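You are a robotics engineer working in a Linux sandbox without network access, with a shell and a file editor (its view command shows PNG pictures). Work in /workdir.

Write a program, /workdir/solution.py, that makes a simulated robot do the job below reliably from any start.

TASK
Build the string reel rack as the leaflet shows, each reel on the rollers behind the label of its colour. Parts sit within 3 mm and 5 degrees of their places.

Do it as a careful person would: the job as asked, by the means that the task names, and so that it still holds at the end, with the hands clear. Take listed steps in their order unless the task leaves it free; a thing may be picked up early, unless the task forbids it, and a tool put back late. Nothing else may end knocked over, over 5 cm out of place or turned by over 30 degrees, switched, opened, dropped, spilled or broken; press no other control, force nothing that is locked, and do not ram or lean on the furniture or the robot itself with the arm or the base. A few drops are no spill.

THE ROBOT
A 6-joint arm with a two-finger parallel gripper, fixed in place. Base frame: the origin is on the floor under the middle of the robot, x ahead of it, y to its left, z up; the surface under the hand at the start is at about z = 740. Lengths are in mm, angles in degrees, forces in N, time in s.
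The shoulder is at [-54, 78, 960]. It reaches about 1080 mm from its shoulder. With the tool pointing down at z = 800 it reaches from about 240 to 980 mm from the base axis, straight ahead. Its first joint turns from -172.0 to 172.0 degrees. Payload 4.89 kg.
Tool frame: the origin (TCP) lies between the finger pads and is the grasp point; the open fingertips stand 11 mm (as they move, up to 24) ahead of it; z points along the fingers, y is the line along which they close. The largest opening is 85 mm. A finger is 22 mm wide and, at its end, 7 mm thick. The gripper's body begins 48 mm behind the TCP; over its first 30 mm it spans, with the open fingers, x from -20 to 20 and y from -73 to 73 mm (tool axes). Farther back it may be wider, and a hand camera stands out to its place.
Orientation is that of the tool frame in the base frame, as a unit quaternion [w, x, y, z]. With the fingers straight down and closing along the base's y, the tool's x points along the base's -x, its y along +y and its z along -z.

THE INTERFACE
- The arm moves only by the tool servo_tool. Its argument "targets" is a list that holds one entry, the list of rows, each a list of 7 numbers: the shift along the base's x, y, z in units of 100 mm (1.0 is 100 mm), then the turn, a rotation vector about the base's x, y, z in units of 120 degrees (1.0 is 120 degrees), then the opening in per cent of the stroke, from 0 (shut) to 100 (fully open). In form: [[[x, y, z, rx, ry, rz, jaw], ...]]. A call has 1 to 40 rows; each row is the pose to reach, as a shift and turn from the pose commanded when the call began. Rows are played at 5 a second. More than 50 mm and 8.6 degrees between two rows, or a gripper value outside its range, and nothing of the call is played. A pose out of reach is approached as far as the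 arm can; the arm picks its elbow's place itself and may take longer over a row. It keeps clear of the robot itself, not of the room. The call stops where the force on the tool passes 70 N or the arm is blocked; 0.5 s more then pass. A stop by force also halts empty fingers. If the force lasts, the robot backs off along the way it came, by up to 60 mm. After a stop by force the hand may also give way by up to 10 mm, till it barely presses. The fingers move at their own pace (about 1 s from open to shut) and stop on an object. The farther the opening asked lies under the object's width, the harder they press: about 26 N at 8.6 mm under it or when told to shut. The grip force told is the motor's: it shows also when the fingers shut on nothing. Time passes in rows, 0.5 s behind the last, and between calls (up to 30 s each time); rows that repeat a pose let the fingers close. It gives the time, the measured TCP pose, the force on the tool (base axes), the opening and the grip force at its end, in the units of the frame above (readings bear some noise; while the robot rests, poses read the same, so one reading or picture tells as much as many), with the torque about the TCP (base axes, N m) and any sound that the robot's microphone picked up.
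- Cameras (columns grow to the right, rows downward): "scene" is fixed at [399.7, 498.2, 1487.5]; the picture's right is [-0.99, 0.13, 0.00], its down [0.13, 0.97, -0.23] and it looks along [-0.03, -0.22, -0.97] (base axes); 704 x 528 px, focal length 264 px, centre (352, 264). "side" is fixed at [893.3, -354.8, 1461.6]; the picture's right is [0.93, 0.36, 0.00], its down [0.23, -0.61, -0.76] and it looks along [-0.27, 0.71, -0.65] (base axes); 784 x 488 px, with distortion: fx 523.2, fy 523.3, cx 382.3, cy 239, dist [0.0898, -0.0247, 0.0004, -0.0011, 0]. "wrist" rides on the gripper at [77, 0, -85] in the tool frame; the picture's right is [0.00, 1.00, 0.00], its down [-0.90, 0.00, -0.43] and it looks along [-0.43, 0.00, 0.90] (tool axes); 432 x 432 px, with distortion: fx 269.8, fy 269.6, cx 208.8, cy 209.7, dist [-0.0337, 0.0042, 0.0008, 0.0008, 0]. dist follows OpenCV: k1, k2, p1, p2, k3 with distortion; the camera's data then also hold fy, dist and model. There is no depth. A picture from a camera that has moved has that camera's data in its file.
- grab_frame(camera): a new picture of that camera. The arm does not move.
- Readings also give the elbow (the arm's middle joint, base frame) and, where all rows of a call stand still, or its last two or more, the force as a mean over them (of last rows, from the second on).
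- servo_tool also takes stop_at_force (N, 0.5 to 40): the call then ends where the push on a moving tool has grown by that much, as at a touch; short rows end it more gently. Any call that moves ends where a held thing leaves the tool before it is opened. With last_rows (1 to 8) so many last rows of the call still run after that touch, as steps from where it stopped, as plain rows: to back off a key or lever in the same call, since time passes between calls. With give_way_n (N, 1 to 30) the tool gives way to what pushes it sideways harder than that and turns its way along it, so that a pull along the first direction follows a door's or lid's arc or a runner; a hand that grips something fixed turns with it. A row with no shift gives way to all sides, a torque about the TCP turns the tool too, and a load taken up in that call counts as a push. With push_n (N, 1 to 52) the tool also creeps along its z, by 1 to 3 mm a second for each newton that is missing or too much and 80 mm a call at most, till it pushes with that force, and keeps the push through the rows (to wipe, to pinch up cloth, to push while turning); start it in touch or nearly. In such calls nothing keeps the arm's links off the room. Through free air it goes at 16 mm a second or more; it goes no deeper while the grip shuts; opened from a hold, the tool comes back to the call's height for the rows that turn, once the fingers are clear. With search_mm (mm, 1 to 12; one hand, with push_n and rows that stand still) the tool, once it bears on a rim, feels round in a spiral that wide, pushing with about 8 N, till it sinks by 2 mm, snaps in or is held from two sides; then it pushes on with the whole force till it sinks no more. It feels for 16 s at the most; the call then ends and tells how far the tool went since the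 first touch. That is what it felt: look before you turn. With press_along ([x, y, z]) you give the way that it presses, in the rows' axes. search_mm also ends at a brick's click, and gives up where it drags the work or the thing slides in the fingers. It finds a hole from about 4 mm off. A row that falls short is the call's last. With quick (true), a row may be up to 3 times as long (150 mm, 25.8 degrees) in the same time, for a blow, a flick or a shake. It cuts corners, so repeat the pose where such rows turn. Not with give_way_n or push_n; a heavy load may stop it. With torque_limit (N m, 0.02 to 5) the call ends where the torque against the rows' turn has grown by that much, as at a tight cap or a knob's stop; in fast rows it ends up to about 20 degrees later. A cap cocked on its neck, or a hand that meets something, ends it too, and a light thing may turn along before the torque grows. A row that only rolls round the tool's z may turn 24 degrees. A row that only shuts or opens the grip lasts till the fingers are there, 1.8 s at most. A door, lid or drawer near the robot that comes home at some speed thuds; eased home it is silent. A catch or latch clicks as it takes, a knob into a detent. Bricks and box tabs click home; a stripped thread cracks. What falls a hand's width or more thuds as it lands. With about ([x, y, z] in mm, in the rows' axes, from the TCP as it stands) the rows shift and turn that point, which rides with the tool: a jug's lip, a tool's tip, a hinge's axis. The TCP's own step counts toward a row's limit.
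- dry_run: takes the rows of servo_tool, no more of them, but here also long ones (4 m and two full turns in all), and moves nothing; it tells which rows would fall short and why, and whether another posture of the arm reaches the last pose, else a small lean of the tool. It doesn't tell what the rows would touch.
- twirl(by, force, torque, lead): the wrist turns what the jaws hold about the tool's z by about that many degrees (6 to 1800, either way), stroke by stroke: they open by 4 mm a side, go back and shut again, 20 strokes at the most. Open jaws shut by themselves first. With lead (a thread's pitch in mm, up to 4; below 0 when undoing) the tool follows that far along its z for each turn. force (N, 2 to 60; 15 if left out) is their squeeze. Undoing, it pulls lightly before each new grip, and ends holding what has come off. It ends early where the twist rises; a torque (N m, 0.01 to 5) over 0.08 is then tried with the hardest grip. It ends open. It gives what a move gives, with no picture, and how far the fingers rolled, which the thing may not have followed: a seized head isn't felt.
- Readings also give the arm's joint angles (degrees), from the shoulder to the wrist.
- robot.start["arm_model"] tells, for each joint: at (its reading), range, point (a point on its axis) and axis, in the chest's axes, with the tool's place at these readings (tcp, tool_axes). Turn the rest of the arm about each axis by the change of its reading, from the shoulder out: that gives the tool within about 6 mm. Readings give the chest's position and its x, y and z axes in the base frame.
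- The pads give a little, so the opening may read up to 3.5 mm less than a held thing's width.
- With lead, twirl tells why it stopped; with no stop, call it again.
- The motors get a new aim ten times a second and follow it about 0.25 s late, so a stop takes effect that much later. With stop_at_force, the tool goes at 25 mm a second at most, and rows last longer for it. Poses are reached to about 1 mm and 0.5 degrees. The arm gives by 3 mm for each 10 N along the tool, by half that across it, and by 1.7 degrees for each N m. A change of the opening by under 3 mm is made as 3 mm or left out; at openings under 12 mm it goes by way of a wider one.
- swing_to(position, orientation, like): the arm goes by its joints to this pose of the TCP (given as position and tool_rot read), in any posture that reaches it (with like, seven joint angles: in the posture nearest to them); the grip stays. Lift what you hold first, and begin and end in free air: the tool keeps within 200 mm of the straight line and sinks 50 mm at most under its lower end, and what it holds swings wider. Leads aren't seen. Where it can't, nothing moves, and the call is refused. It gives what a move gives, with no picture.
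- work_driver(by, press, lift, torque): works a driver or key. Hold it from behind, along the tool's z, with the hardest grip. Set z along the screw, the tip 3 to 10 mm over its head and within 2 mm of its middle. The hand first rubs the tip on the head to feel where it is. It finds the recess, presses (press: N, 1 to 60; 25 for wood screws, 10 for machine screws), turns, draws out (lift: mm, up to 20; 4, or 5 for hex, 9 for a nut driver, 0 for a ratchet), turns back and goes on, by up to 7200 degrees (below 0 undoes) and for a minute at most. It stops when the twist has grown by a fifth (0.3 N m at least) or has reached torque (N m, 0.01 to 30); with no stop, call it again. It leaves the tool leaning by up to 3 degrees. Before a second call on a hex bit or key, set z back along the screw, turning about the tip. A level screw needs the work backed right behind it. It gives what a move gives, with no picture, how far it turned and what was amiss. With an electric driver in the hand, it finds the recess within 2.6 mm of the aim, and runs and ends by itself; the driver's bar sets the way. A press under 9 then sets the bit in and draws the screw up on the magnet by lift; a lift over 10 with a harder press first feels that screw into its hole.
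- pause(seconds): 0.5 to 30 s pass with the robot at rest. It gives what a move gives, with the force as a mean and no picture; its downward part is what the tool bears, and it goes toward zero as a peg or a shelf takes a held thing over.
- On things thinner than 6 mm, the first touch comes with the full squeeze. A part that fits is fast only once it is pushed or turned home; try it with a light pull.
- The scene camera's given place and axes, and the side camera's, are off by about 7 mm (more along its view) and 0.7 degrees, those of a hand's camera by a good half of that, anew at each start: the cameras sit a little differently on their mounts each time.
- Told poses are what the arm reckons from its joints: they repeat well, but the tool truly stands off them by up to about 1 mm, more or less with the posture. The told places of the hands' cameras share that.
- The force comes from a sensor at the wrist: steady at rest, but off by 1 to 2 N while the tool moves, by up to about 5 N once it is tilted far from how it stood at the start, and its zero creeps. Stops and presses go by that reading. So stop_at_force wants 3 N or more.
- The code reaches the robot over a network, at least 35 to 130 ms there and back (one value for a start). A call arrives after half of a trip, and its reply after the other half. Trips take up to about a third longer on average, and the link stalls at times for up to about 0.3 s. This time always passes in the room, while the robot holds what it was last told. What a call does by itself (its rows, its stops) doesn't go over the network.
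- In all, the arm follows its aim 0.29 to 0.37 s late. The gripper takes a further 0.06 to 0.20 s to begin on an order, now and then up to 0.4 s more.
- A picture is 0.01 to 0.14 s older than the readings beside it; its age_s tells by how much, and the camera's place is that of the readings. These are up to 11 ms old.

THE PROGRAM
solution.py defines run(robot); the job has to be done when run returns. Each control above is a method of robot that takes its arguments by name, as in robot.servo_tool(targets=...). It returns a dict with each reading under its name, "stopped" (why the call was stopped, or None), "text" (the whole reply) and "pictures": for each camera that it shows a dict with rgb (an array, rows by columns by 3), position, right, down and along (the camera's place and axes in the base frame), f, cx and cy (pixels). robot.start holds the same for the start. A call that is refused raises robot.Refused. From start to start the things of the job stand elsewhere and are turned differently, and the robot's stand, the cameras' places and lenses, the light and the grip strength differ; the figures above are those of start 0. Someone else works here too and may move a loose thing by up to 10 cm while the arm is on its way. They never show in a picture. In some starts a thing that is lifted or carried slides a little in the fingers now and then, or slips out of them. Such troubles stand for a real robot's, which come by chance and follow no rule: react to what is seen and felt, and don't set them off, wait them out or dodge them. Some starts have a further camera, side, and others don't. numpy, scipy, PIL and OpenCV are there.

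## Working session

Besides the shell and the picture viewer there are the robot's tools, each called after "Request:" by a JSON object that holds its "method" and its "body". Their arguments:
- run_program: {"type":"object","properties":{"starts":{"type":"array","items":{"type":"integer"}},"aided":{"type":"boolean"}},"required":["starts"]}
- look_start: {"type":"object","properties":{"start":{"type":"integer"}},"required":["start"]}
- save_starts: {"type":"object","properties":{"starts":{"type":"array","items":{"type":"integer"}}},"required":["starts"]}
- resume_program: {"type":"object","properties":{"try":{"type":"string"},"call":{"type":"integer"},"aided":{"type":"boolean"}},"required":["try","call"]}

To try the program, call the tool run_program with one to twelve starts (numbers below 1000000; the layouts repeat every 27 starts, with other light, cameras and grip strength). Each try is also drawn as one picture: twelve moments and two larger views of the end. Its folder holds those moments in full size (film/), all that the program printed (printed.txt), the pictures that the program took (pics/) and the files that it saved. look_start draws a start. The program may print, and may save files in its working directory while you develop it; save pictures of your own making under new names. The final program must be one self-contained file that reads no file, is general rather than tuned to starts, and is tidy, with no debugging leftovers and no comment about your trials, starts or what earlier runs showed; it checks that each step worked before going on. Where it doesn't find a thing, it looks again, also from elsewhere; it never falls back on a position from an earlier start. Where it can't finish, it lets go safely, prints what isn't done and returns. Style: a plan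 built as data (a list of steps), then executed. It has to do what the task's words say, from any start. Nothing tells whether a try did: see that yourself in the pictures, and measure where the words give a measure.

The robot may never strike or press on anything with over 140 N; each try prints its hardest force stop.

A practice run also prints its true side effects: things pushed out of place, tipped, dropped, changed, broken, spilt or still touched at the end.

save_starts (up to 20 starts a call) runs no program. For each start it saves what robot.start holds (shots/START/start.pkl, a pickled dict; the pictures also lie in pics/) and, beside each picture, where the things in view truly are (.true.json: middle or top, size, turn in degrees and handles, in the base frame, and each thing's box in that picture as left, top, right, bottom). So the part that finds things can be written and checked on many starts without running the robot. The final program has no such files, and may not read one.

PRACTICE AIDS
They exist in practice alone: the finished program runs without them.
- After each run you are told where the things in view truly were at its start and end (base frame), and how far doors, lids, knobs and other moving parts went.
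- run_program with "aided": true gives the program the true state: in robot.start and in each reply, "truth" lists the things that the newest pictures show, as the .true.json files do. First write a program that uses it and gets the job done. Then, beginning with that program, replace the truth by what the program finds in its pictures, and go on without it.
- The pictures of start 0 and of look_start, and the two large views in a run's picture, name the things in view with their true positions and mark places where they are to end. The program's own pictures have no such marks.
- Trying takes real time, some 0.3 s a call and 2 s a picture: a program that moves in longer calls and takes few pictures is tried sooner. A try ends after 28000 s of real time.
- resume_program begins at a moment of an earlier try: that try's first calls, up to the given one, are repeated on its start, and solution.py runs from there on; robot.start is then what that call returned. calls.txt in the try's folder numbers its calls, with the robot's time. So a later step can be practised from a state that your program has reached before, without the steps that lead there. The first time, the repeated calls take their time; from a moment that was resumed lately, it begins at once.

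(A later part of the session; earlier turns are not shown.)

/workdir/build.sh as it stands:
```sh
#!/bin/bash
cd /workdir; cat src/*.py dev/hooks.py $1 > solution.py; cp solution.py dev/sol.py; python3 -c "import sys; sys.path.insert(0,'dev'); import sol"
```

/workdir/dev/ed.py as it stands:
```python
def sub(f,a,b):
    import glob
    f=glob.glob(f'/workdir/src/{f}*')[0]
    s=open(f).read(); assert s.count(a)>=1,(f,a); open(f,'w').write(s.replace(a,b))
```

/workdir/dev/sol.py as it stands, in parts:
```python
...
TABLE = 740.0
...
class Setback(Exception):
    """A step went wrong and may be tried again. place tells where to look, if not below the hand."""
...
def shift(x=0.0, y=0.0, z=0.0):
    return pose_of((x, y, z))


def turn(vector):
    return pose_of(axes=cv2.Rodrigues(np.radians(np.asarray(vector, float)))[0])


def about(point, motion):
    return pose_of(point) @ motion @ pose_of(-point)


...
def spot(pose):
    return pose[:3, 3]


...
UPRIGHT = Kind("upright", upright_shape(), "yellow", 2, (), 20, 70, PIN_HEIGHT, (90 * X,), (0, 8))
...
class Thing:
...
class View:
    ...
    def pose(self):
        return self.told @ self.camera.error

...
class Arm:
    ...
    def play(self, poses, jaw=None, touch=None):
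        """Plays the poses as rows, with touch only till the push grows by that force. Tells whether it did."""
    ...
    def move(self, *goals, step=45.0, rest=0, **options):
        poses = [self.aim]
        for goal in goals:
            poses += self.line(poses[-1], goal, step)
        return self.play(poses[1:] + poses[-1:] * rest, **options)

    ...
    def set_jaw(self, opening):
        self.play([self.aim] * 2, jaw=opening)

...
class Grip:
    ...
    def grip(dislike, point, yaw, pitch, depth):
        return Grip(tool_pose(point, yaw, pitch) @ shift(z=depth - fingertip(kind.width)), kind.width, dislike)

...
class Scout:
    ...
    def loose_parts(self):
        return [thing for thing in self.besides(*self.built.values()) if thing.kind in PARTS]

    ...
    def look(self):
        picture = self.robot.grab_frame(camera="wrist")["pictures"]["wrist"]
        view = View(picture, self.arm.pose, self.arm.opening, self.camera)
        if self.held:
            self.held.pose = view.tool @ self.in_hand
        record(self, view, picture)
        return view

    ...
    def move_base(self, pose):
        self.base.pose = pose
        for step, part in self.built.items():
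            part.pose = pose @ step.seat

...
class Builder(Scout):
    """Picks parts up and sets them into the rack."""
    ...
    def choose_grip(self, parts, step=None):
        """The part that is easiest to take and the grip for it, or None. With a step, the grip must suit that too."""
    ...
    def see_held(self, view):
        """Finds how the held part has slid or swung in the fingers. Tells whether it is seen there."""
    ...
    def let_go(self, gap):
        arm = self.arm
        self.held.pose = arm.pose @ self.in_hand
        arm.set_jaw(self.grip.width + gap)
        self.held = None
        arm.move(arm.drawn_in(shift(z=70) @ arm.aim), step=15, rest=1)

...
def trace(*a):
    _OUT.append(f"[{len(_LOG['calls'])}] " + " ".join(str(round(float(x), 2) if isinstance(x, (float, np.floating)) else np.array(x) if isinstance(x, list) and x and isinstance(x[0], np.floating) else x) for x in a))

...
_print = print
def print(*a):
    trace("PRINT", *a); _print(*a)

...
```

```bash
cd /workdir/runs; ls 012_start11 012_start11/film; cat > ../dev/sum.sh <<'E'
#!/bin/bash
# short summary of traces
for d in "$@"; do echo "#### $d"; awk '
/== step/ {step=$0; if ($NF>1) print; next}
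/PRINT|missing|set aside|Traceback|Error|height/ {print; next}
/calibrated/ {print; next}
/ found / {m=$0; sub(/ \[ *-?[0-9].*/,"",m); n=split(m,a," "); if (a[n]<0.56 || $1!="[22]" && $1!="[12]") print m; next}
/reviewed/ {m=$0; sub(/ (\[ *-?[0-9]|None).*/,"",m); n=split(m,a," "); if (a[n]<0.65) print; next}
/ grip / {if ($NF!="None" || $(NF-2)>12 ) print; next}
/fit (part|held|base)/ {if ($4<0.68) print; next}
/seated/ {if ($(NF-2)<0.6 || $NF>1.6) print; next}
/inserted/ {if ($0 !~ / 0 True/) print; next}
' $d/trace.txt | cut -c1-150; done
E
chmod +x ../dev/sum.sh; ../dev/sum.sh 012*
```

```text
012_start11:
calls.txt
film
film.png
log.pkl
pics
printed.txt
solution.py
trace.txt

012_start11/film:
00_0s.png
01_29s.png
02_82s.png
03_109s.png
04_128s.png
05_167s.png
06_197s.png
07_251s.png
08_299s.png
09_376s.png
10_442s.png
11_531s.png
#### 012_start11
[12] found base 0.42
[12] calibrated [0.98 0.77] [ 2.8  -0.25 -7.91] [-0.28 -0.16  0.47]
[22] calibrated [0.98 0.76] [ 1.02 -0.39 -7.78] [-0.28 -0.07  0.56]
[87] fit held 0.67 101 [ 0.04 -0.34  3.52] [ 0.04 -0.   -0.12] centre [-0.12 -0.35 30.02]
[110] grip top bar [293.08 549.98 760.11] [32.    6.73 17.86] lean 0.03 31 [0. 0. 1.]
[117] fit held 0.65 79 [-0.42  0.01 -0.13] [0.   0.07 0.03] centre [-33.17  -0.01  19.38]
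[117] set aside [630.  60. 740.] 320
[129] == step roller into the rear notches 2
[254] found base 0.87
[254] PRINT The rack is built.
#### 012_start17
[12] found base 0.47
[12] calibrated [0.96 0.74] [-1.85 -2.65  6.03] [-0.24  0.06  0.14]
[22] calibrated [0.98 0.75] [-1.71 -2.72  6.09] [-0.23  0.17  0.09]
[70] grip divider [314.7  614.71 752.16] [-5.51 15.5  -0.56] lean 42.01 74 [-1.  0.  0.]
[72] fit part 0.61 131 [-1.56 -0.08  0.06] [-0.    0.06 -0.  ]
[77] set aside [600. 360. 740.] 140
[89] == step divider into slot 4 2
[89] grip divider [600.43 360.32 794.64] [-23.29  -0.01  19.29] lean 45.0 30 [0. 0. 1.]
[96] set aside [630. 330. 740.] 340
[108] == step divider into slot 4 3
[131] fit base 0.66 47 [0.   0.03 0.  ] [ 0.   -0.    0.04]
[260] found base 0.84
[260] PRINT The rack is built.
#### 012_start3
[12] calibrated [0.95 0.73] [ 4.18 -2.52 -0.66] [-0.15 -0.48 -0.58]
[22] calibrated [0.97 0.74] [ 2.91 -2.93 -0.54] [-0.19 -0.35 -0.53]
[63] fit held 0.66 105 [0.06 0.07 0.22] [ 0.07 -0.    0.03] centre [-0.3   0.06 26.51]
[230] found base 0.84
[230] PRINT The rack is built.
#### 012_start6
[12] calibrated [0.91 0.73] [-0.57  0.72  1.29] [0.12 0.26 0.11]
[22] calibrated [0.94 0.72] [-2.82  0.08  1.02] [-0.01  0.53  0.13]
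[22] found roller 0.54
[22] found roller 0.54
[30] fit held 0.58 106 [-0.84 -0.22 -0.91] [-0.07 -0.    0.01] centre [-0.72 -0.2  26.19]
[45] PRINT divider into slot 2: stopped in row 25: the held thing left the tool; the commanded pose is now the measured one
[54] found base 0.93
[54] found divider 0.71
[54] == step divider into slot 2 2
[62] fit held 0.62 103 [ 0.17 -0.22  6.48] [ 0.04 -0.   -0.12] centre [ 0.33 -0.23 33.18]
[76] PRINT divider into slot 3: stopped in row 6: the held thing left the tool; the commanded pose is now the measured one
[85] reviewed top bar 0.61 [-0.16 -0.32  0.  ]
[85] found divider 0.74
[85] == step divider into slot 3 2
[85] grip divider [619.17 628.16 747.69] [ 5.51 15.51  0.42] lean 45.26 74 [1. 0. 0.]
[92] set aside [300. 630. 740.] 60
[104] == step divider into slot 3 3
[104] grip divider [300.95 630.26 795.45] [23.29  0.01 19.29] lean 45.11 30 [0. 0. 1.]
[111] set aside [300. 600. 740.] 40
[123] reviewed roller 0.51 [0.26 0.3  0.  ]
[123] reviewed roller 0.53 [-0.06  0.13  0.  ]
[123] found roller 0.53
[123] found roller 0.51
[123] == step divider into slot 3 4
[131] fit held 0.65 106 [-0.59 -0.16 -0.65] [-0.04 -0.   -0.08] centre [-0.38 -0.15 26.  ]
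[143] grip divider [618.76 347.35 760.28] [-1.26 18.66 -1.15] lean 19.12 74 [-1.  0.  0.]
[145] fit part 0.65 118 [ 0.04 -0.02 -0.17] [ 0.05 -0.27  0.02]
[150] fit held 0.31 107 [-1.01  0.03 -1.9 ] [-0.04 -0.3  -0.03] centre [ 6.76  0.03 15.4 ]
[150] set aside [660.  60. 740.] 300
[152] fit held 0.19 106 [ 1.01  0.1  -1.62] [0.01 0.32 0.07] centre [ 8.85  0.11 15.59]
[162] == step divider into slot 4 2
[162] grip divider [660.7   59.11 795.36] [-23.29   0.03  19.29] lean 44.97 30 [0. 0. 1.]
[169] set aside [690.  30. 740.] 300
[181] == step divider into slot 4 3
[336] found base 0.84
[336] PRINT The rack is built.
```

View /workdir/runs/012_start6/film.png

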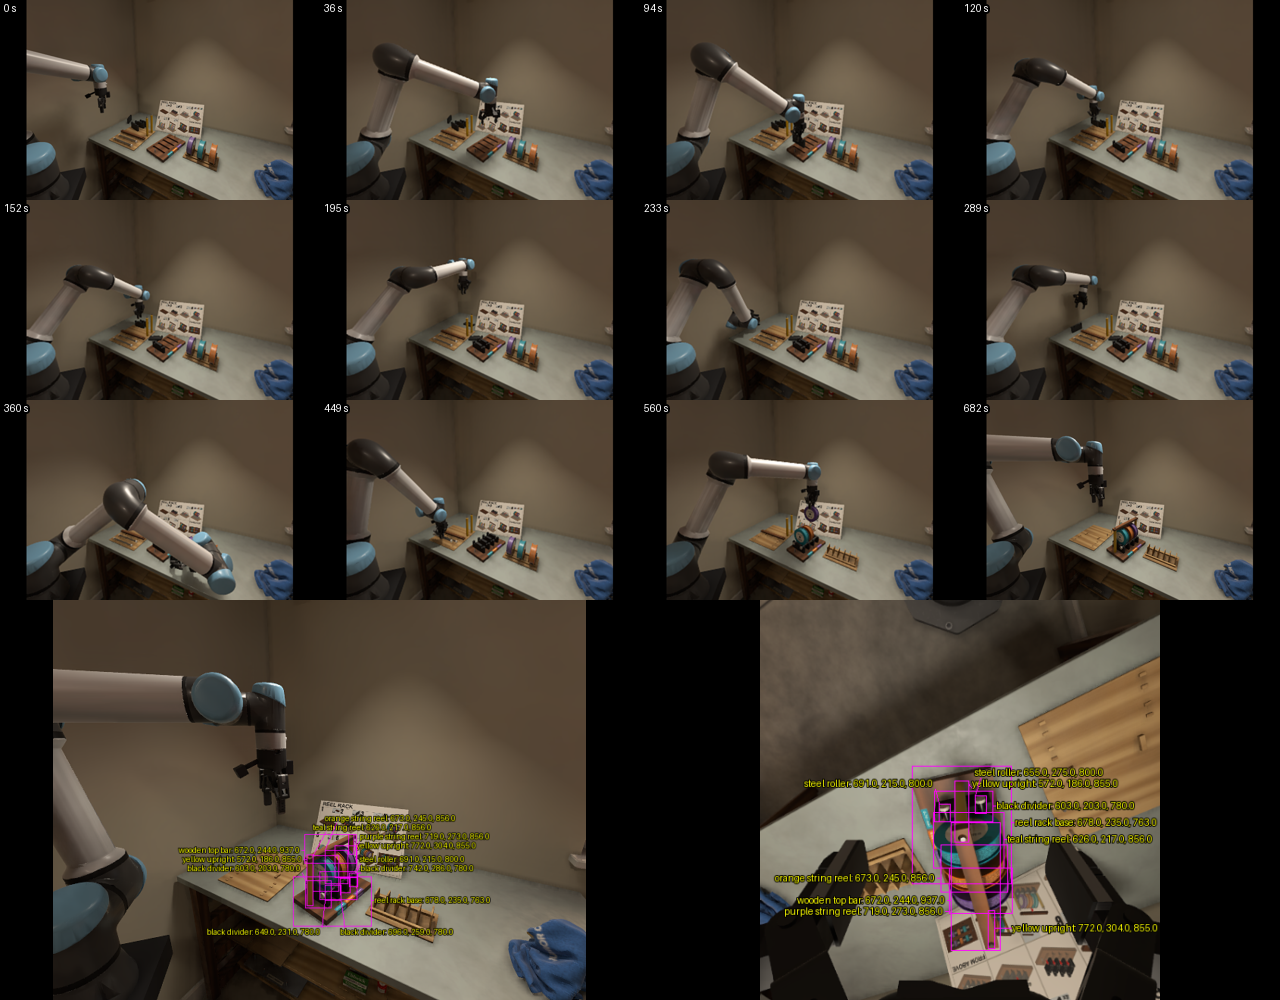

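```bash
cd /workdir/runs; grep -v "settle\|view \|choice" 012_start6/trace.txt | cut -c1-150 | awk -F'[][]' '($2>=42 && $2<=54) || ($2>=72 && $2<=101) || ($2>=143 && $2<=162)'
```

```text
[43] gripped 16.0 [ 0.6 -0.3  0.5] [-0.04  0.13 -0.25]
[44]    true black divider [467.0, 564.0, 823.0] 28.0 1 in tool [-0.4  0.3 50.8] w 16.0
[45] TEXT ['heard: thud', 'stopped in row 25: the held thing left the tool; the commanded pose is now the measured one']
[45]    true black divider [618.0, 348.0, 761.0] 120.0 96 in tool [ 38.6  52.6 275.5] w 0.0
[45] PRINT divider into slot 2: stopped in row 25: the held thing left the tool; the commanded pose is now the measured one
[54] found base 0.93 [678.08 234.51 763.02] [-0.   -0.   30.64]
[54] seated? divider into slot 1 0.88 357 0.7
[54] reviewed upright 0.81 [-0.46  0.42  0.  ]
[54] found divider 0.71 [618.76 347.35 760.28] [ 21.91 113.89  98.82]
[54] == step divider into slot 2 2
[54] grip divider [517.06 594.13 778.  ] [-0.    0.   26.45] lean 0.0 30 None
[74] gripped 16.0 [0.7 0.2 1.6] [-0.19  0.17 -0.75]
[75]    true black divider [564.0, 616.0, 840.0] 37.0 0 in tool [-0.5 -0.1 25.8] w 16.0
[76] TEXT ['heard: thud', 'stopped in row 6: the held thing left the tool; the commanded pose is now the measured one']
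[76]    true black divider [621.0, 631.0, 753.0] 43.0 81 in tool [  1.9 -58.5 282.6] w 0.0
[76] PRINT divider into slot 3: stopped in row 6: the held thing left the tool; the commanded pose is now the measured one
[77]    true black divider [619.0, 629.0, 748.0] 42.0 90 in tool [  2.6 -55.5 287.9] w 0.0
[85] reviewed upright 0.71 [ 0.02  0.02 -0.  ]
[85] reviewed upright 0.73 [ 0.94 -1.63 -0.  ]
[85] reviewed top bar 0.61 [-0.16 -0.32  0.  ]
[85] found divider 0.74 [619.17 628.16 747.69] [ 42.81  96.14 100.38]
[85] == step divider into slot 3 2
[85] grip divider [619.17 628.16 747.69] [ 5.51 15.51  0.42] lean 45.26 74 [1. 0. 0.]
[87] fit part 0.86 135 [ 1.02 -0.01  0.41] [-0.    0.17  0.01]
[90] gripped 60.0 [2.4 0.2 1.4] [-0.43 -0.    0.32]
[91]    true black divider [619.0, 628.0, 818.0] 178.0 90 in tool [-6.5  0.1 15.3] w 60.0
[92] fit held 0.75 84 [ 0.85 -0.08 -0.55] [-0.09  0.11  0.12] centre [-6.63 -0.09 14.66]
[92] set aside [300. 630. 740.] 60
[93]    true black divider [300.0, 630.0, 840.0] 60.0 90 in tool [-6.8 -0.2 15.1] w 60.0
[94] fit held 0.96 84 [ 0.09 -0.25  0.21] [-0.01 -0.    0.06] centre [-6.54 -0.34 14.87]
[95]    true black divider [300.0, 630.0, 830.0] 60.0 90 in tool [-6.8 -0.1 14.9] w 60.0
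[96] TEXT ["stopped in row 17: the force on the tool changed by as much as was asked; the commanded pose now lies on the row's line, as far along as t
[96]    true black divider [300.0, 630.0, 795.0] 60.0 90 in tool [-6.3 -0.  15. ] w 60.0
[143] seated? divider into slot 3 0.7 142 0.25
[143] == step divider into slot 4 1
[143] grip divider [618.76 347.35 760.28] [-1.26 18.66 -1.15] lean 19.12 74 [-1.  0.  0.]
[145] fit part 0.65 118 [ 0.04 -0.02 -0.17] [ 0.05 -0.27  0.02]
[148] gripped 60.8 [ 0.3 -0.2  0.3] [-0.16  0.2   0.27]
[149]    true black divider [618.0, 348.0, 830.0] 121.0 95 in tool [ 6.9  0.3 17.2] w 60.8
[150] fit held 0.31 107 [-1.01  0.03 -1.9 ] [-0.04 -0.3  -0.03] centre [ 6.76  0.03 15.4 ]
[150] set aside [660.  60. 740.] 300
[151]    true black divider [661.0, 60.0, 839.0] -65.0 91 in tool [ 6.6  0.6 17.2] w 60.8
[152] fit held 0.19 106 [ 1.01  0.1  -1.62] [0.01 0.32 0.07] centre [ 8.85  0.11 15.59]
[153]    true black divider [661.0, 60.0, 829.0] -65.0 91 in tool [ 6.8  0.4 17. ] w 60.8
[154] TEXT ["stopped in row 16: the force on the tool changed by as much as was asked; the commanded pose now lies on the row's line, as far along as 
[154]    true black divider [661.0, 60.0, 796.0] -65.0 91 in tool [ 7.2  0.7 17. ] w 60.8
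[162] reviewed teal reel 0.68 [-0.24 -0.09  1.92]
[162] reviewed divider 0.67 [ 0.57 -1.01 -1.01]
[162] == step divider into slot 4 2
[162] grip divider [660.7   59.11 795.36] [-23.29   0.03  19.29] lean 44.97 30 [0. 0. 1.]
```

```bash
cd /workdir/dev; python3 - <<'E'
from ed import sub
sub('80','''        arm.move(shift(z=kind.lift) @ arm.aim, step=12)
        if grip.then_up is None and arm.opening > grip.width + 2:
            self.grip = replace(grip, then_up=part.pose[2, :3])
''','''
    def lift(self):
        """Lifts the gripped part free. One that has slid far in the fingers is put back to be gripped anew."""
        arm, part, firm = self.arm, self.held, Thing(self.held.kind, self.in_hand)
        arm.move(shift(z=part.kind.lift) @ arm.aim, step=12, rest=1)
        self.see_held(self.look())
        if norm(Thing(part.kind, self.in_hand).centre - firm.centre) > (28 if part.kind is UPRIGHT else 12):
            self.lower()
            self.let_go(8)
            raise Setback(f"the {part.kind.name} slid too far in the fingers")
        if self.grip.then_up is None and arm.opening > self.grip.width + 2:
            self.grip = replace(self.grip, then_up=part.pose[2, :3])

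    def lower(self):
        """Goes straight down till the hand or what it holds meets something."""
        self.arm.move(shift(z=TABLE + 25 - self.arm.aim[2, 3]) @ self.arm.aim, step=4, touch=4)
''')
sub('80','''least=0.55 if first_try else 0.4)
''','''least=0.55 if first_try else 0.4)
            self.lift()
''')
sub('80','''                lost = [self.held]
''','''                lost = [self.held]
                if arm.opening > 4:
                    self.lower()
''')
sub('80','''                arm.move(shift(z=TABLE - arm.aim[2, 3]) @ arm.aim, step=5, touch=4)
''','''                self.lower()
''')
sub('80','max(50 - margin, 0) / 5','max(90 - margin, 0) / 8')
E
cat > stage.py <<'E'


# ================= staging
import os as _os, re as _re
_N = int((_re.findall(r"start(\d+)", _os.getcwd()) or [-1])[-1])
_print("cwd", _os.getcwd())
exec(open("/dev/null").read())
_DONE = set()
def _once(key):
    if key in _SCEN.get(_N, ()) and key not in _DONE:
        _DONE.add(key); print("STAGED", key); return True
def _short(kind): return kind.name.split()[-1]
_carry_out, _go, _lift = Builder.carry_out, Builder.go, Builder.lift
def _co(self, step, first):
    n = self.plan.index(step)
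    if _once(f"base{n}"): self.move_base(about(self.base.centre, shift(-50, 45) @ turn(20 * Z)) @ self.base.pose)
    if _once(f"nudge{n}"): self.move_base(self.base.pose @ shift(4, 1))
    if _once(f"part{n}"):
        p = self.choose_grip([p for p in self.loose_parts() if p.kind is step.kind])[0]
        p.pose = about(p.centre, shift(-70, 55) @ turn(25 * Z)) @ p.pose
    if _once(f"along{n}"):
        for p in [p for p in self.loose_parts() if p.kind is step.kind]: p.pose = p.pose @ shift(14, 1)
    return _carry_out(self, step, first)
def _drop(self):
    self.arm.set_jaw(self.grip.width + 8); self.arm.play([self.arm.aim] * 3)
    raise Setback("staged drop")
def _g(self, goal, jaw=None):
    if self.held:
        for name, share in (("early", 0.3), ("mid", 0.6), ("late", 0.9)):
            if _once(f"{name}-{_short(self.held.kind)}"):
                rows = []; play = self.arm.play; self.arm.play = lambda poses, **k: rows.extend(poses)
                _go(self, goal, jaw); self.arm.play = play
                d = [norm((spot(r) - spot(self.arm.aim))[:2]) / norm((spot(goal) - spot(self.arm.aim))[:2]) for r in rows]
                play(rows[:int(np.argmax(np.array(d) > share)) + 1]); _drop(self)
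    return _go(self, goal, jaw)
def _l(self):
    if _once(f"lift-{_short(self.held.kind)}"):
        self.arm.move(shift(z=45) @ self.arm.aim, step=12); self.arm.set_jaw(self.grip.width + 8)
        self.arm.move(shift(z=25) @ self.arm.aim, step=12); _drop(self)
    return _lift(self)
Builder.carry_out, Builder.go, Builder.lift = _co, _g, _l
def stage_offset(step, attempt):
    return np.array([1.6, 1.4, 0]) if f"offset-{_short(step.kind)}" in _SCEN.get(_N, ()) else 0 * X
E
sed -i '/dev\/null/d' stage.py
cat > scen.py <<'E'
_SCEN = {
 1: ("part0", "base2", "along4", "nudge9", "along11"),
 2: ("along1", "part4", "part6", "base8", "part9", "part11"),
 4: ("lift-roller", "lift-bar"),
 5: ("mid-roller", "mid-bar"),
 7: ("late-roller", "late-bar"),
 8: ("lift-reel", "lift-upright"),
 9: ("late-divider", "mid-upright"),
 10: ("early-divider", "offset-bar"),
 12: ("mid-divider", "offset-upright"),
 13: ("early-roller", "late-upright"),
 14: ("mid-reel",),
 15: ("late-divider", "late-reel"),
}
E
cd ..; ./build.sh "dev/scen.py dev/stage.py"
```

```text
cwd /workdir
```

Request:
{"method": "run_program", "body": {"starts": [1,2,4,5,7,8,9,10,12,13,14,15], "aided": true}}

```text
start 1: the program ran to its end; ended at 1172 s after 642 calls; force stops 0; side effects: none; picture: runs/013_start1/film.png
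truly, at the start (base frame, mm): reel rack base middle [565.0, 403.0, 763.0], turned -48.0 degrees; black divider middle [399.0, 762.0, 778.0], turned -154.0 degrees; black divider middle [349.0, 867.0, 770.0], turned 143.0 degrees; black divider middle [245.0, 806.0, 770.0], turned -117.0 degrees; black divider middle [453.0, 624.0, 778.0], turned 128.0 degrees; steel roller middle [269.0, 523.0, 758.0], turned -135.0 degrees; yellow upright middle [474.0, 569.0, 841.0], turned -45.0 degrees; steel roller middle [308.0, 562.0, 758.0], turned -135.0 degrees; yellow upright middle [524.0, 619.0, 841.0], turned -45.0 degrees; wooden top bar middle [349.0, 603.0, 763.0], turned -45.0 degrees; teal string reel middle [796.0, 202.0, 808.0], turned -135.0 degrees; orange string reel middle [846.0, 153.0, 808.0], turned -135.0 degrees; purple string reel middle [750.0, 255.0, 808.0], turned -135.0 degrees; rack parts board middle [359.0, 614.0, 754.0], turned -45.0 degrees
truly, at the end (base frame, mm): reel rack base middle [565.0, 403.0, 763.0], turned -48.0 degrees; black divider middle [591.0, 391.0, 780.0], turned 132.0 degrees; black divider middle [555.0, 431.0, 780.0], turned 132.0 degrees; black divider middle [519.0, 471.0, 780.0], turned 132.0 degrees; black divider middle [627.0, 350.0, 780.0], turned 132.0 degrees; steel roller middle [548.0, 386.0, 800.0], turned 42.0 degrees; yellow upright middle [650.0, 324.0, 855.0], turned 34.0 degrees; steel roller middle [600.0, 434.0, 800.0], turned 42.0 degrees; yellow upright middle [496.0, 497.0, 855.0], turned -120.0 degrees; wooden top bar middle [573.0, 410.0, 937.0], turned 132.0 degrees; teal string reel middle [538.0, 451.0, 855.0], turned -138.0 degrees; orange string reel middle [573.0, 411.0, 855.0],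 turned -138.0 degrees; purple string reel middle [609.0, 370.0, 855.0], turned -138.0 degrees
cwd /workdir/runs/013_start1
STAGED part0
STAGED base2
divider into slot 3: the divider is not where it was
divider into slot 3: the base is not where it was
STAGED along4
roller into the front notches: the roller is not where it was
STAGED nudge9
STAGED along11
The rack is built.
real 1882 cpu 154

start 2: the program ran to its end; ended at 610 s after 306 calls; force stops 0; side effects: none; picture: runs/013_start2/film.png
truly, at the start (base frame, mm): reel rack base middle [579.0, 150.0, 763.0], turned -154.0 degrees; black divider middle [428.0, 469.0, 778.0], turned -70.0 degrees; black divider middle [351.0, 517.0, 778.0], turned 94.0 degrees; black divider middle [258.0, 592.0, 770.0], turned -41.0 degrees; black divider middle [474.0, 584.0, 770.0], turned -118.0 degrees; steel roller middle [269.0, 311.0, 758.0], turned -135.0 degrees; yellow upright middle [474.0, 357.0, 841.0], turned -45.0 degrees; steel roller middle [308.0, 350.0, 758.0], turned -135.0 degrees; yellow upright middle [524.0, 407.0, 841.0], turned -45.0 degrees; wooden top bar middle [349.0, 391.0, 763.0], turned -45.0 degrees; teal string reel middle [796.0, -10.0, 808.0], turned -135.0 degrees; orange string reel middle [846.0, -59.0, 808.0], turned -135.0 degrees; purple string reel middle [750.0, 43.0, 808.0], turned -135.0 degrees; reel board middle [798.0, -8.0, 771.0], turned -45.0 degrees
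truly, at the end (base frame, mm): reel rack base middle [579.0, 150.0, 763.0], turned -154.0 degrees; black divider middle [657.0, 176.0, 780.0], turned -154.0 degrees; black divider middle [608.0, 152.0, 780.0], turned 26.0 degrees; black divider middle [559.0, 129.0, 780.0], turned -154.0 degrees; black divider middle [511.0, 105.0, 780.0], turned -154.0 degrees; steel roller middle [569.0, 173.0, 800.0], turned -64.0 degrees; yellow upright middle [688.0, 190.0, 855.0], turned 155.0 degrees; steel roller middle [599.0, 109.0, 800.0], turned -65.0 degrees; yellow upright middle [479.0, 91.0, 855.0], turned -70.0 degrees; wooden top bar middle [584.0, 141.0, 937.0], turned 26.0 degrees; teal string reel middle [632.0, 164.0, 855.0], turned 116.0 degrees; orange string reel middle [584.0, 141.0, 856.0], turned 116.0 degrees; purple string reel middle [534.0, 117.0, 856.0], turned 116.0 degrees
cwd /workdir/runs/013_start2
STAGED along1
divider into slot 2: the divider is not where it was
STAGED part4
roller into the front notches: the roller is not where it was
STAGED part6
teal reel behind its label: there is no room to grip the teal reel
STAGED base8
purple reel behind its label: the base is not where it was
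STAGED part9
upright onto pin 1: the upright is not where it was
STAGED part11
top bar onto the uprights: the top bar is not where it was
The rack is built.
real 1005 cpu 81

start 4: the program ran to its end; ended at 561 s after 287 calls; force stops 0; side effects: none; picture: runs/013_start4/film.png
truly, at the start (base frame, mm): reel rack base middle [629.0, 222.0, 763.0], turned 123.0 degrees; black divider middle [454.0, 654.0, 770.0], turned 91.0 degrees; black divider middle [549.0, 574.0, 770.0], turned 44.0 degrees; black divider middle [390.0, 511.0, 778.0], turned 21.0 degrees; black divider middle [496.0, 463.0, 778.0], turned -45.0 degrees; steel roller middle [304.0, 347.0, 758.0], turned -135.0 degrees; yellow upright middle [510.0, 392.0, 841.0], turned -45.0 degrees; steel roller middle [343.0, 385.0, 758.0], turned -135.0 degrees; yellow upright middle [559.0, 442.0, 841.0], turned -45.0 degrees; wooden top bar middle [384.0, 426.0, 763.0], turned -45.0 degrees; teal string reel middle [832.0, 25.0, 808.0], turned -135.0 degrees; orange string reel middle [881.0, -24.0, 808.0], turned -135.0 degrees; purple string reel middle [785.0, 78.0, 808.0], turned -135.0 degrees; rack parts board middle [395.0, 437.0, 754.0], turned -45.0 degrees
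truly, at the end (base frame, mm): reel rack base middle [629.0, 222.0, 763.0], turned 123.0 degrees; black divider middle [663.0, 148.0, 780.0], turned 123.0 degrees; black divider middle [605.0, 239.0, 780.0], turned 123.0 degrees; black divider middle [634.0, 194.0, 780.0], turned -57.0 degrees; black divider middle [576.0, 284.0, 780.0], turned -57.0 degrees; steel roller middle [649.0, 235.0, 800.0], turned -147.0 degrees; yellow upright middle [682.0, 118.0, 855.0], turned 28.0 degrees; steel roller middle [591.0, 197.0, 800.0], turned -147.0 degrees; yellow upright middle [556.0, 314.0, 855.0], turned -110.0 degrees; wooden top bar middle [620.0, 216.0, 937.0], turned -57.0 degrees; teal string reel middle [649.0, 171.0, 856.0], turned -147.0 degrees; orange string reel middle [620.0, 217.0, 856.0], turned -147.0 degrees; purple string reel middle [590.0, 262.0, 856.0], turned -147.0 degrees
cwd /workdir/runs/013_start4
STAGED lift-roller
roller into the front notches: staged drop
STAGED lift-bar
top bar onto the uprights: staged drop
The rack is built.
real 1041 cpu 101

start 5: the program ran to its end; ended at 1436 s after 516 calls; force stops 0; side effects: none; picture: runs/013_start5/film.png
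truly, at the start (base frame, mm): reel rack base middle [653.0, 374.0, 763.0], turned 122.0 degrees; black divider middle [322.0, 801.0, 770.0], turned 129.0 degrees; black divider middle [468.0, 754.0, 770.0], turned -132.0 degrees; black divider middle [454.0, 643.0, 778.0], turned -44.0 degrees; black divider middle [529.0, 632.0, 778.0], turned 145.0 degrees; steel roller middle [304.0, 485.0, 758.0], turned -134.0 degrees; yellow upright middle [509.0, 534.0, 841.0], turned -44.0 degrees; steel roller middle [342.0, 525.0, 758.0], turned -134.0 degrees; yellow upright middle [558.0, 584.0, 841.0], turned -44.0 degrees; wooden top bar middle [383.0, 566.0, 763.0], turned -44.0 degrees; teal string reel middle [832.0, 167.0, 808.0], turned -135.0 degrees; orange string reel middle [881.0, 118.0, 808.0], turned -135.0 degrees; purple string reel middle [785.0, 219.0, 808.0], turned -135.0 degrees; rack parts board middle [393.0, 577.0, 754.0], turned -44.0 degrees
truly, at the end (base frame, mm): reel rack base middle [654.0, 374.0, 763.0], turned 122.0 degrees; black divider middle [659.0, 346.0, 780.0], turned 122.0 degrees; black divider middle [630.0, 391.0, 780.0], turned 122.0 degrees; black divider middle [687.0, 299.0, 780.0], turned -58.0 degrees; black divider middle [602.0, 437.0, 780.0], turned 122.0 degrees; steel roller middle [615.0, 349.0, 800.0], turned 32.0 degrees; yellow upright middle [626.0, 149.0, 833.0], turned -168.0 degrees; steel roller middle [675.0, 386.0, 800.0], turned 32.0 degrees; yellow upright middle [705.0, 270.0, 855.0], turned 24.0 degrees; wooden top bar middle [564.0, 441.0, 798.0], turned -156.0 degrees; teal string reel middle [673.0, 322.0, 855.0], turned -148.0 degrees; orange string reel middle [645.0, 368.0, 855.0],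 turned -148.0 degrees; purple string reel middle [616.0, 414.0, 855.0], turned -148.0 degrees
cwd /workdir/runs/013_start5
STAGED mid-roller
roller into the front notches: staged drop
STAGED mid-bar
top bar onto the uprights: staged drop
upright onto pin 2: the top bar is not to be found
Giving up, as the top bar is not to be found. Not done: upright onto pin 2, top bar onto the uprights.
real 2538 cpu 608

start 7: the program ran to its end; ended at 583 s after 293 calls; force stops 0; side effects: none; picture: runs/013_start7/film.png
truly, at the start (base frame, mm): reel rack base middle [601.0, 164.0, 763.0], turned 59.0 degrees; black divider middle [428.0, 523.0, 778.0], turned 130.0 degrees; black divider middle [298.0, 661.0, 770.0], turned 93.0 degrees; black divider middle [465.0, 487.0, 778.0], turned 125.0 degrees; black divider middle [460.0, 428.0, 778.0], turned -45.0 degrees; steel roller middle [269.0, 311.0, 758.0], turned -135.0 degrees; yellow upright middle [474.0, 357.0, 841.0], turned -45.0 degrees; steel roller middle [308.0, 350.0, 758.0], turned -135.0 degrees; yellow upright middle [524.0, 407.0, 841.0], turned -45.0 degrees; wooden top bar middle [349.0, 391.0, 763.0], turned -45.0 degrees; teal string reel middle [796.0, -10.0, 808.0], turned -135.0 degrees; orange string reel middle [846.0, -59.0, 808.0], turned -135.0 degrees; purple string reel middle [750.0, 43.0, 808.0], turned -135.0 degrees; rack parts board middle [359.0, 402.0, 754.0], turned -45.0 degrees; reel rack leaflet middle [863.0, 384.0, 873.0], turned -48.0 degrees
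truly, at the end (base frame, mm): reel rack base middle [601.0, 164.0, 763.0], turned 59.0 degrees; black divider middle [550.0, 100.0, 780.0], turned 59.0 degrees; black divider middle [632.0, 240.0, 780.0], turned -120.0 degrees; black divider middle [605.0, 193.0, 780.0], turned 59.0 degrees; black divider middle [578.0, 147.0, 780.0], turned -120.0 degrees; steel roller middle [561.0, 187.0, 800.0], turned 149.0 degrees; yellow upright middle [532.0, 70.0, 855.0], turned -24.0 degrees; steel roller middle [622.0, 152.0, 800.0], turned 150.0 degrees; yellow upright middle [650.0, 270.0, 855.0], turned 175.0 degrees; wooden top bar middle [592.0, 170.0, 937.0], turned 59.0 degrees; teal string reel middle [565.0, 124.0, 856.0], turned 150.0 degrees; orange string reel middle [592.0, 170.0, 856.0], turned 150.0 degrees; purple string reel middle [619.0, 216.0, 856.0], turned 150.0 degrees
cwd /workdir/runs/013_start7
STAGED late-roller
roller into the front notches: staged drop
roller into the rear notches: the roller is not where it was
STAGED late-bar
top bar onto the uprights: staged drop
The rack is built.
real 1171 cpu 144

start 8: the program ran to its end; ended at 533 s after 277 calls; force stops 0; side effects: none; picture: runs/013_start8/film.png
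truly, at the start (base frame, mm): reel rack base middle [612.0, 297.0, 763.0], turned -107.0 degrees; black divider middle [392.0, 664.0, 778.0], turned -49.0 degrees; black divider middle [429.0, 622.0, 778.0], turned -49.0 degrees; black divider middle [454.0, 533.0, 778.0], turned -159.0 degrees; black divider middle [373.0, 744.0, 770.0], turned 5.0 degrees; steel roller middle [302.0, 435.0, 758.0], turned -139.0 degrees; yellow upright middle [510.0, 465.0, 841.0], turned -49.0 degrees; steel roller middle [343.0, 471.0, 758.0], turned -139.0 degrees; yellow upright middle [563.0, 511.0, 841.0], turned -49.0 degrees; wooden top bar middle [387.0, 509.0, 763.0], turned -49.0 degrees; teal string reel middle [832.0, 96.0, 808.0], turned -135.0 degrees; orange string reel middle [881.0, 47.0, 808.0], turned -135.0 degrees; purple string reel middle [785.0, 149.0, 808.0], turned -135.0 degrees; rack parts board middle [399.0, 518.0, 754.0], turned -49.0 degrees
truly, at the end (base frame, mm): reel rack base middle [612.0, 297.0, 763.0], turned -107.0 degrees; black divider middle [614.0, 268.0, 780.0], turned -107.0 degrees; black divider middle [646.0, 371.0, 780.0], turned -107.0 degrees; black divider middle [598.0, 217.0, 780.0], turned -107.0 degrees; black divider middle [630.0, 320.0, 780.0], turned -107.0 degrees; steel roller middle [589.0, 305.0, 800.0], turned 163.0 degrees; yellow upright middle [588.0, 184.0, 855.0], turned -17.0 degrees; steel roller middle [656.0, 284.0, 800.0], turned 163.0 degrees; yellow upright middle [656.0, 405.0, 855.0], turned -180.0 degrees; wooden top bar middle [622.0, 295.0, 937.0], turned -107.0 degrees; teal string reel middle [639.0, 346.0, 856.0], turned 163.0 degrees; orange string reel middle [623.0, 294.0, 856.0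], turned 163.0 degrees; purple string reel middle [606.0, 243.0, 856.0], turned 163.0 degrees
cwd /workdir/runs/013_start8
STAGED lift-reel
teal reel behind its label: staged drop
STAGED lift-upright
upright onto pin 1: staged drop
The rack is built.
real 1049 cpu 112

start 9: the program ran to its end; ended at 683 s after 234 calls; force stops 0; side effects: none; picture: runs/013_start9/film.png
truly, at the start (base frame, mm): reel rack base middle [600.0, 341.0, 763.0], turned 112.0 degrees; black divider middle [373.0, 606.0, 778.0], turned 154.0 degrees; black divider middle [366.0, 817.0, 770.0], turned -52.0 degrees; black divider middle [473.0, 706.0, 770.0], turned -134.0 degrees; black divider middle [460.0, 581.0, 778.0], turned -46.0 degrees; steel roller middle [252.0, 454.0, 758.0], turned -136.0 degrees; yellow upright middle [459.0, 495.0, 841.0], turned -46.0 degrees; steel roller middle [292.0, 492.0, 758.0], turned -136.0 degrees; yellow upright middle [510.0, 543.0, 841.0], turned -46.0 degrees; wooden top bar middle [334.0, 532.0, 763.0], turned -46.0 degrees; teal string reel middle [796.0, 132.0, 808.0], turned -135.0 degrees; orange string reel middle [846.0, 82.0, 808.0], turned -135.0 degrees; purple string reel middle [750.0, 184.0, 808.0], turned -135.0 degrees; rack parts board middle [345.0, 542.0, 754.0], turned -46.0 degrees
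truly, at the end (base frame, mm): reel rack base middle [600.0, 341.0, 763.0], turned 112.0 degrees; black divider middle [595.0, 305.0, 770.0], turned 117.0 degrees; black divider middle [620.0, 262.0, 780.0], turned -68.0 degrees; black divider middle [598.0, 314.0, 808.0], turned 114.0 degrees; black divider middle [460.0, 581.0, 778.0], turned -46.0 degrees; steel roller middle [252.0, 454.0, 758.0], turned -136.0 degrees; yellow upright middle [459.0, 495.0, 841.0], turned -46.0 degrees; steel roller middle [292.0, 492.0, 758.0], turned -136.0 degrees; yellow upright middle [510.0, 543.0, 841.0], turned -46.0 degrees; wooden top bar middle [334.0, 532.0, 763.0], turned -46.0 degrees; teal string reel middle [796.0, 132.0, 808.0], turned -135.0 degrees; orange string reel middle [846.0, 82.0, 808.0], turned -135.0 degrees; purple string reel middle [750.0, 184.0, 808.0], turned -135.0 degrees
cwd /workdir/runs/013_start9
STAGED late-divider
divider into slot 1: staged drop
divider into slot 2: the divider is not to be found
Giving up, as the divider is not to be found. Not done: divider into slot 2, divider into slot 3, divider into slot 4, roller into the front notches, roller into the rear notches, teal reel behind its label, orange reel behind its label, purple reel behind its label, upright onto pin 1, upright onto pin 2, top bar onto the uprights.
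real 1100 cpu 226

start 10: the program ran to its end; ended at 770 s after 374 calls; force stops 0; side effects: none; picture: runs/013_start10/film.png
truly, at the start (base frame, mm): reel rack base middle [674.0, 328.0, 763.0], turned 145.0 degrees; black divider middle [474.0, 769.0, 778.0], turned -64.0 degrees; black divider middle [601.0, 709.0, 770.0], turned 51.0 degrees; black divider middle [444.0, 683.0, 778.0], turned 130.0 degrees; black divider middle [540.0, 614.0, 778.0], turned -47.0 degrees; steel roller middle [345.0, 503.0, 758.0], turned -137.0 degrees; yellow upright middle [552.0, 543.0, 841.0], turned -47.0 degrees; steel roller middle [385.0, 541.0, 758.0], turned -137.0 degrees; yellow upright middle [603.0, 591.0, 841.0], turned -47.0 degrees; wooden top bar middle [427.0, 581.0, 763.0], turned -47.0 degrees; teal string reel middle [902.0, 167.0, 808.0], turned -135.0 degrees; orange string reel middle [952.0, 117.0, 808.0], turned -135.0 degrees; purple string reel middle [856.0, 219.0, 808.0], turned -135.0 degrees
truly, at the end (base frame, mm): reel rack base middle [674.0, 328.0, 763.0], turned 145.0 degrees; black divider middle [645.0, 334.0, 780.0], turned 146.0 degrees; black divider middle [735.0, 273.0, 780.0], turned 145.0 degrees; black divider middle [601.0, 365.0, 780.0], turned 146.0 degrees; black divider middle [690.0, 303.0, 780.0], turned -35.0 degrees; steel roller middle [687.0, 348.0, 800.0], turned 56.0 degrees; yellow upright middle [764.0, 253.0, 855.0], turned 46.0 degrees; steel roller middle [648.0, 290.0, 800.0], turned 55.0 degrees; yellow upright middle [572.0, 385.0, 855.0], turned -98.0 degrees; wooden top bar middle [669.0, 319.0, 937.0], turned 146.0 degrees; teal string reel middle [712.0, 288.0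, 855.0], turned -124.0 degrees; orange string reel middle [668.0, 319.0, 855.0], turned -124.0 degrees; purple string reel middle [623.0, 349.0, 856.0], turned -124.0 degrees
cwd /workdir/runs/013_start10
STAGED early-divider
divider into slot 1: staged drop
divider into slot 1: stopped in row 4: the held thing left the tool; the commanded pose is now the measured one
divider into slot 3: the divider is not where it was
The rack is built.
real 1335 cpu 171

start 12: the program ran to its end; ended at 744 s after 404 calls; force stops 0; side effects: none; picture: runs/013_start12/film.png
truly, at the start (base frame, mm): reel rack base middle [598.0, 266.0, 763.0], turned 76.0 degrees; black divider middle [449.0, 590.0, 778.0], turned -49.0 degrees; black divider middle [390.0, 623.0, 778.0], turned 160.0 degrees; black divider middle [560.0, 628.0, 770.0], turned 31.0 degrees; black divider middle [287.0, 704.0, 770.0], turned 87.0 degrees; steel roller middle [304.0, 417.0, 758.0], turned -135.0 degrees; yellow upright middle [510.0, 463.0, 841.0], turned -45.0 degrees; steel roller middle [343.0, 456.0, 758.0], turned -135.0 degrees; yellow upright middle [559.0, 513.0, 841.0], turned -45.0 degrees; wooden top bar middle [384.0, 497.0, 763.0], turned -45.0 degrees; teal string reel middle [832.0, 96.0, 808.0], turned -135.0 degrees; orange string reel middle [881.0, 47.0, 808.0], turned -135.0 degrees; purple string reel middle [785.0, 149.0, 808.0], turned -135.0 degrees; rack parts board middle [395.0, 508.0, 754.0], turned -45.0 degrees
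truly, at the end (base frame, mm): reel rack base middle [598.0, 266.0, 763.0], turned 76.0 degrees; black divider middle [607.0, 347.0, 780.0], turned -104.0 degrees; black divider middle [569.0, 190.0, 780.0], turned 76.0 degrees; black divider middle [582.0, 242.0, 780.0], turned -104.0 degrees; black divider middle [594.0, 295.0, 780.0], turned -104.0 degrees; steel roller middle [623.0, 261.0, 800.0], turned -14.0 degrees; yellow upright middle [561.0, 156.0, 855.0], turned -18.0 degrees; steel roller middle [554.0, 277.0, 800.0], turned -14.0 degrees; yellow upright middle [615.0, 381.0, 855.0], turned -171.0 degrees; wooden top bar middle [588.0, 269.0, 937.0], turned 76.0 degrees; teal string reel middle [575.0, 216.0, 855.0], turned 166.0 degrees; orange string reel middle [588.0, 269.0, 855.0], turned 166.0 degrees; purple string reel middle [601.0, 321.0, 855.0], turned 166.0 degrees
cwd /workdir/runs/013_start12
divider into slot 1: stopped in row 7: the held thing left the tool; the commanded pose is now the measured one
STAGED mid-divider
divider into slot 1: staged drop
divider into slot 1: stopped in row 6: the held thing left the tool; the commanded pose is now the measured one
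The rack is built.
real 1356 cpu 134

start 13: the program ran to its end; ended at 563 s after 298 calls; force stops 0; side effects: none; picture: runs/013_start13/film.png
truly, at the start (base frame, mm): reel rack base middle [619.0, 377.0, 763.0], turned -48.0 degrees; black divider middle [526.0, 737.0, 770.0], turned -140.0 degrees; black divider middle [389.0, 746.0, 778.0], turned 138.0 degrees; black divider middle [445.0, 643.0, 778.0], turned -50.0 degrees; black divider middle [481.0, 600.0, 778.0], turned -50.0 degrees; steel roller middle [280.0, 501.0, 758.0], turned -140.0 degrees; yellow upright middle [489.0, 529.0, 841.0], turned -50.0 degrees; steel roller middle [322.0, 536.0, 758.0], turned -140.0 degrees; yellow upright middle [542.0, 574.0, 841.0], turned -50.0 degrees; wooden top bar middle [376.0, 568.0, 763.0], turned 125.0 degrees; teal string reel middle [832.0, 167.0, 808.0], turned -135.0 degrees; orange string reel middle [881.0, 118.0, 808.0], turned -135.0 degrees; purple string reel middle [785.0, 219.0, 808.0], turned -135.0 degrees; rack parts board middle [378.0, 583.0, 754.0], turned -50.0 degrees
truly, at the end (base frame, mm): reel rack base middle [620.0, 377.0, 763.0], turned -48.0 degrees; black divider middle [646.0, 364.0, 780.0], turned 132.0 degrees; black divider middle [610.0, 404.0, 780.0], turned 132.0 degrees; black divider middle [574.0, 444.0, 780.0], turned -48.0 degrees; black divider middle [683.0, 323.0, 780.0], turned -48.0 degrees; steel roller middle [654.0, 407.0, 800.0], turned -138.0 degrees; yellow upright middle [707.0, 298.0, 855.0], turned 37.0 degrees; steel roller middle [601.0, 361.0, 800.0], turned 42.0 degrees; yellow upright middle [551.0, 470.0, 855.0], turned -94.0 degrees; wooden top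 bar middle [628.0, 384.0, 937.0], turned -48.0 degrees; teal string reel middle [592.0, 424.0, 855.0], turned -138.0 degrees; orange string reel middle [629.0, 383.0, 856.0], turned -138.0 degrees; purple string reel middle [664.0, 343.0, 856.0], turned -138.0 degrees
cwd /workdir/runs/013_start13
STAGED early-roller
roller into the front notches: staged drop
STAGED late-upright
upright onto pin 1: staged drop
The rack is built.
real 1015 cpu 94

start 14: the program ran to its end; ended at 449 s after 194 calls; force stops 0; side effects: none; picture: runs/013_start14/film.png
truly, at the start (base frame, mm): reel rack base middle [679.0, 262.0, 763.0], turned -23.0 degrees; black divider middle [410.0, 761.0, 770.0], turned -101.0 degrees; black divider middle [520.0, 667.0, 778.0], turned 146.0 degrees; black divider middle [527.0, 574.0, 778.0], turned -45.0 degrees; black divider middle [546.0, 518.0, 778.0], turned -66.0 degrees; steel roller middle [375.0, 417.0, 758.0], turned -135.0 degrees; yellow upright middle [580.0, 463.0, 841.0], turned -45.0 degrees; steel roller middle [414.0, 456.0, 758.0], turned -135.0 degrees; yellow upright middle [630.0, 513.0, 841.0], turned -45.0 degrees; wooden top bar middle [455.0, 497.0, 763.0], turned -45.0 degrees; teal string reel middle [902.0, 96.0, 808.0], turned -135.0 degrees; orange string reel middle [952.0, 47.0, 808.0], turned -135.0 degrees; purple string reel middle [856.0, 149.0, 808.0], turned -135.0 degrees; rack parts board middle [465.0, 508.0, 754.0], turned -45.0 degrees
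truly, at the end (base frame, mm): reel rack base middle [679.0, 262.0, 763.0], turned -23.0 degrees; black divider middle [708.0, 261.0, 780.0], turned 157.0 degrees; black divider middle [659.0, 282.0, 780.0], turned 157.0 degrees; black divider middle [609.0, 303.0, 780.0], turned -23.0 degrees; black divider middle [758.0, 240.0, 780.0], turned -23.0 degrees; steel roller middle [670.0, 239.0, 800.0], turned -113.0 degrees; yellow upright middle [580.0, 463.0, 841.0], turned -45.0 degrees; steel roller middle [698.0, 304.0, 800.0], turned -113.0 degrees; yellow upright middle [630.0, 513.0, 841.0], turned -45.0 degrees; wooden top bar middle [455.0, 497.0, 763.0], turned -45.0 degrees; teal string reel middle [735.0, 250.0, 855.0], turned -113.0 degrees; orange string reel middle [952.0, 47.0, 808.0], turned -135.0 degrees; purple string reel middle [856.0, 149.0, 808.0], turned -135.0 degrees
cwd /workdir/runs/013_start14
STAGED mid-reel
teal reel behind its label: staged drop
Giving up, as the teal reel is not to be found. Not done: teal reel behind its label, orange reel behind its label, purple reel behind its label, upright onto pin 1, upright onto pin 2, top bar onto the uprights.
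real 868 cpu 114

start 15: the program ran to its end; ended at 2185 s after 983 calls; force stops 0; side effects: none; picture: runs/013_start15/film.png
truly, at the start (base frame, mm): reel rack base middle [730.0, 339.0, 763.0], turned 122.0 degrees; black divider middle [482.0, 764.0, 770.0], turned 142.0 degrees; black divider middle [654.0, 681.0, 770.0], turned -160.0 degrees; black divider middle [554.0, 663.0, 778.0], turned 39.0 degrees; black divider middle [486.0, 624.0, 778.0], turned 59.0 degrees; steel roller middle [410.0, 453.0, 758.0], turned -135.0 degrees; yellow upright middle [616.0, 499.0, 841.0], turned -45.0 degrees; steel roller middle [449.0, 492.0, 758.0], turned -135.0 degrees; yellow upright middle [665.0, 548.0, 841.0], turned -45.0 degrees; wooden top bar middle [490.0, 533.0, 763.0], turned -45.0 degrees; teal string reel middle [938.0, 132.0, 808.0], turned -135.0 degrees; orange string reel middle [987.0, 82.0, 808.0], turned -135.0 degrees; purple string reel middle [891.0, 184.0, 808.0], turned -135.0 degrees; rack parts board middle [501.0, 543.0, 754.0], turned -45.0 degrees
truly, at the end (base frame, mm): reel rack base middle [729.0, 341.0, 763.0], turned 122.0 degrees; black divider middle [752.0, 285.0, 770.0], turned 122.0 degrees; black divider middle [654.0, 681.0, 770.0], turned -160.0 degrees; black divider middle [554.0, 663.0, 778.0], turned 39.0 degrees; black divider middle [773.0, 248.0, 792.0], turned 122.0 degrees; steel roller middle [410.0, 453.0, 758.0], turned -135.0 degrees; yellow upright middle [616.0, 499.0, 841.0], turned -45.0 degrees; steel roller middle [449.0, 492.0, 758.0], turned -135.0 degrees; yellow upright middle [665.0, 548.0, 841.0], turned -45.0 degrees; wooden top bar middle [490.0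, 533.0, 763.0], turned -45.0 degrees; teal string reel middle [938.0, 132.0, 808.0], turned -135.0 degrees; orange string reel middle [987.0, 82.0, 808.0], turned -135.0 degrees; purple string reel middle [891.0, 184.0, 808.0], turned -135.0 degrees
cwd /workdir/runs/013_start15
STAGED late-divider
divider into slot 1: staged drop
divider into slot 1: there is no room to grip the divider
divider into slot 1: there is no room to grip the divider
divider into slot 1: there is no room to grip the divider
Giving up, as too many tries at: divider into slot 1. Not done: divider into slot 1, divider into slot 2, divider into slot 3, divider into slot 4, roller into the front notches, roller into the rear notches, teal reel behind its label, orange reel behind its label, purple reel behind its label, upright onto pin 1, upright onto pin 2, top bar onto the uprights.
real 3598 cpu 731
```

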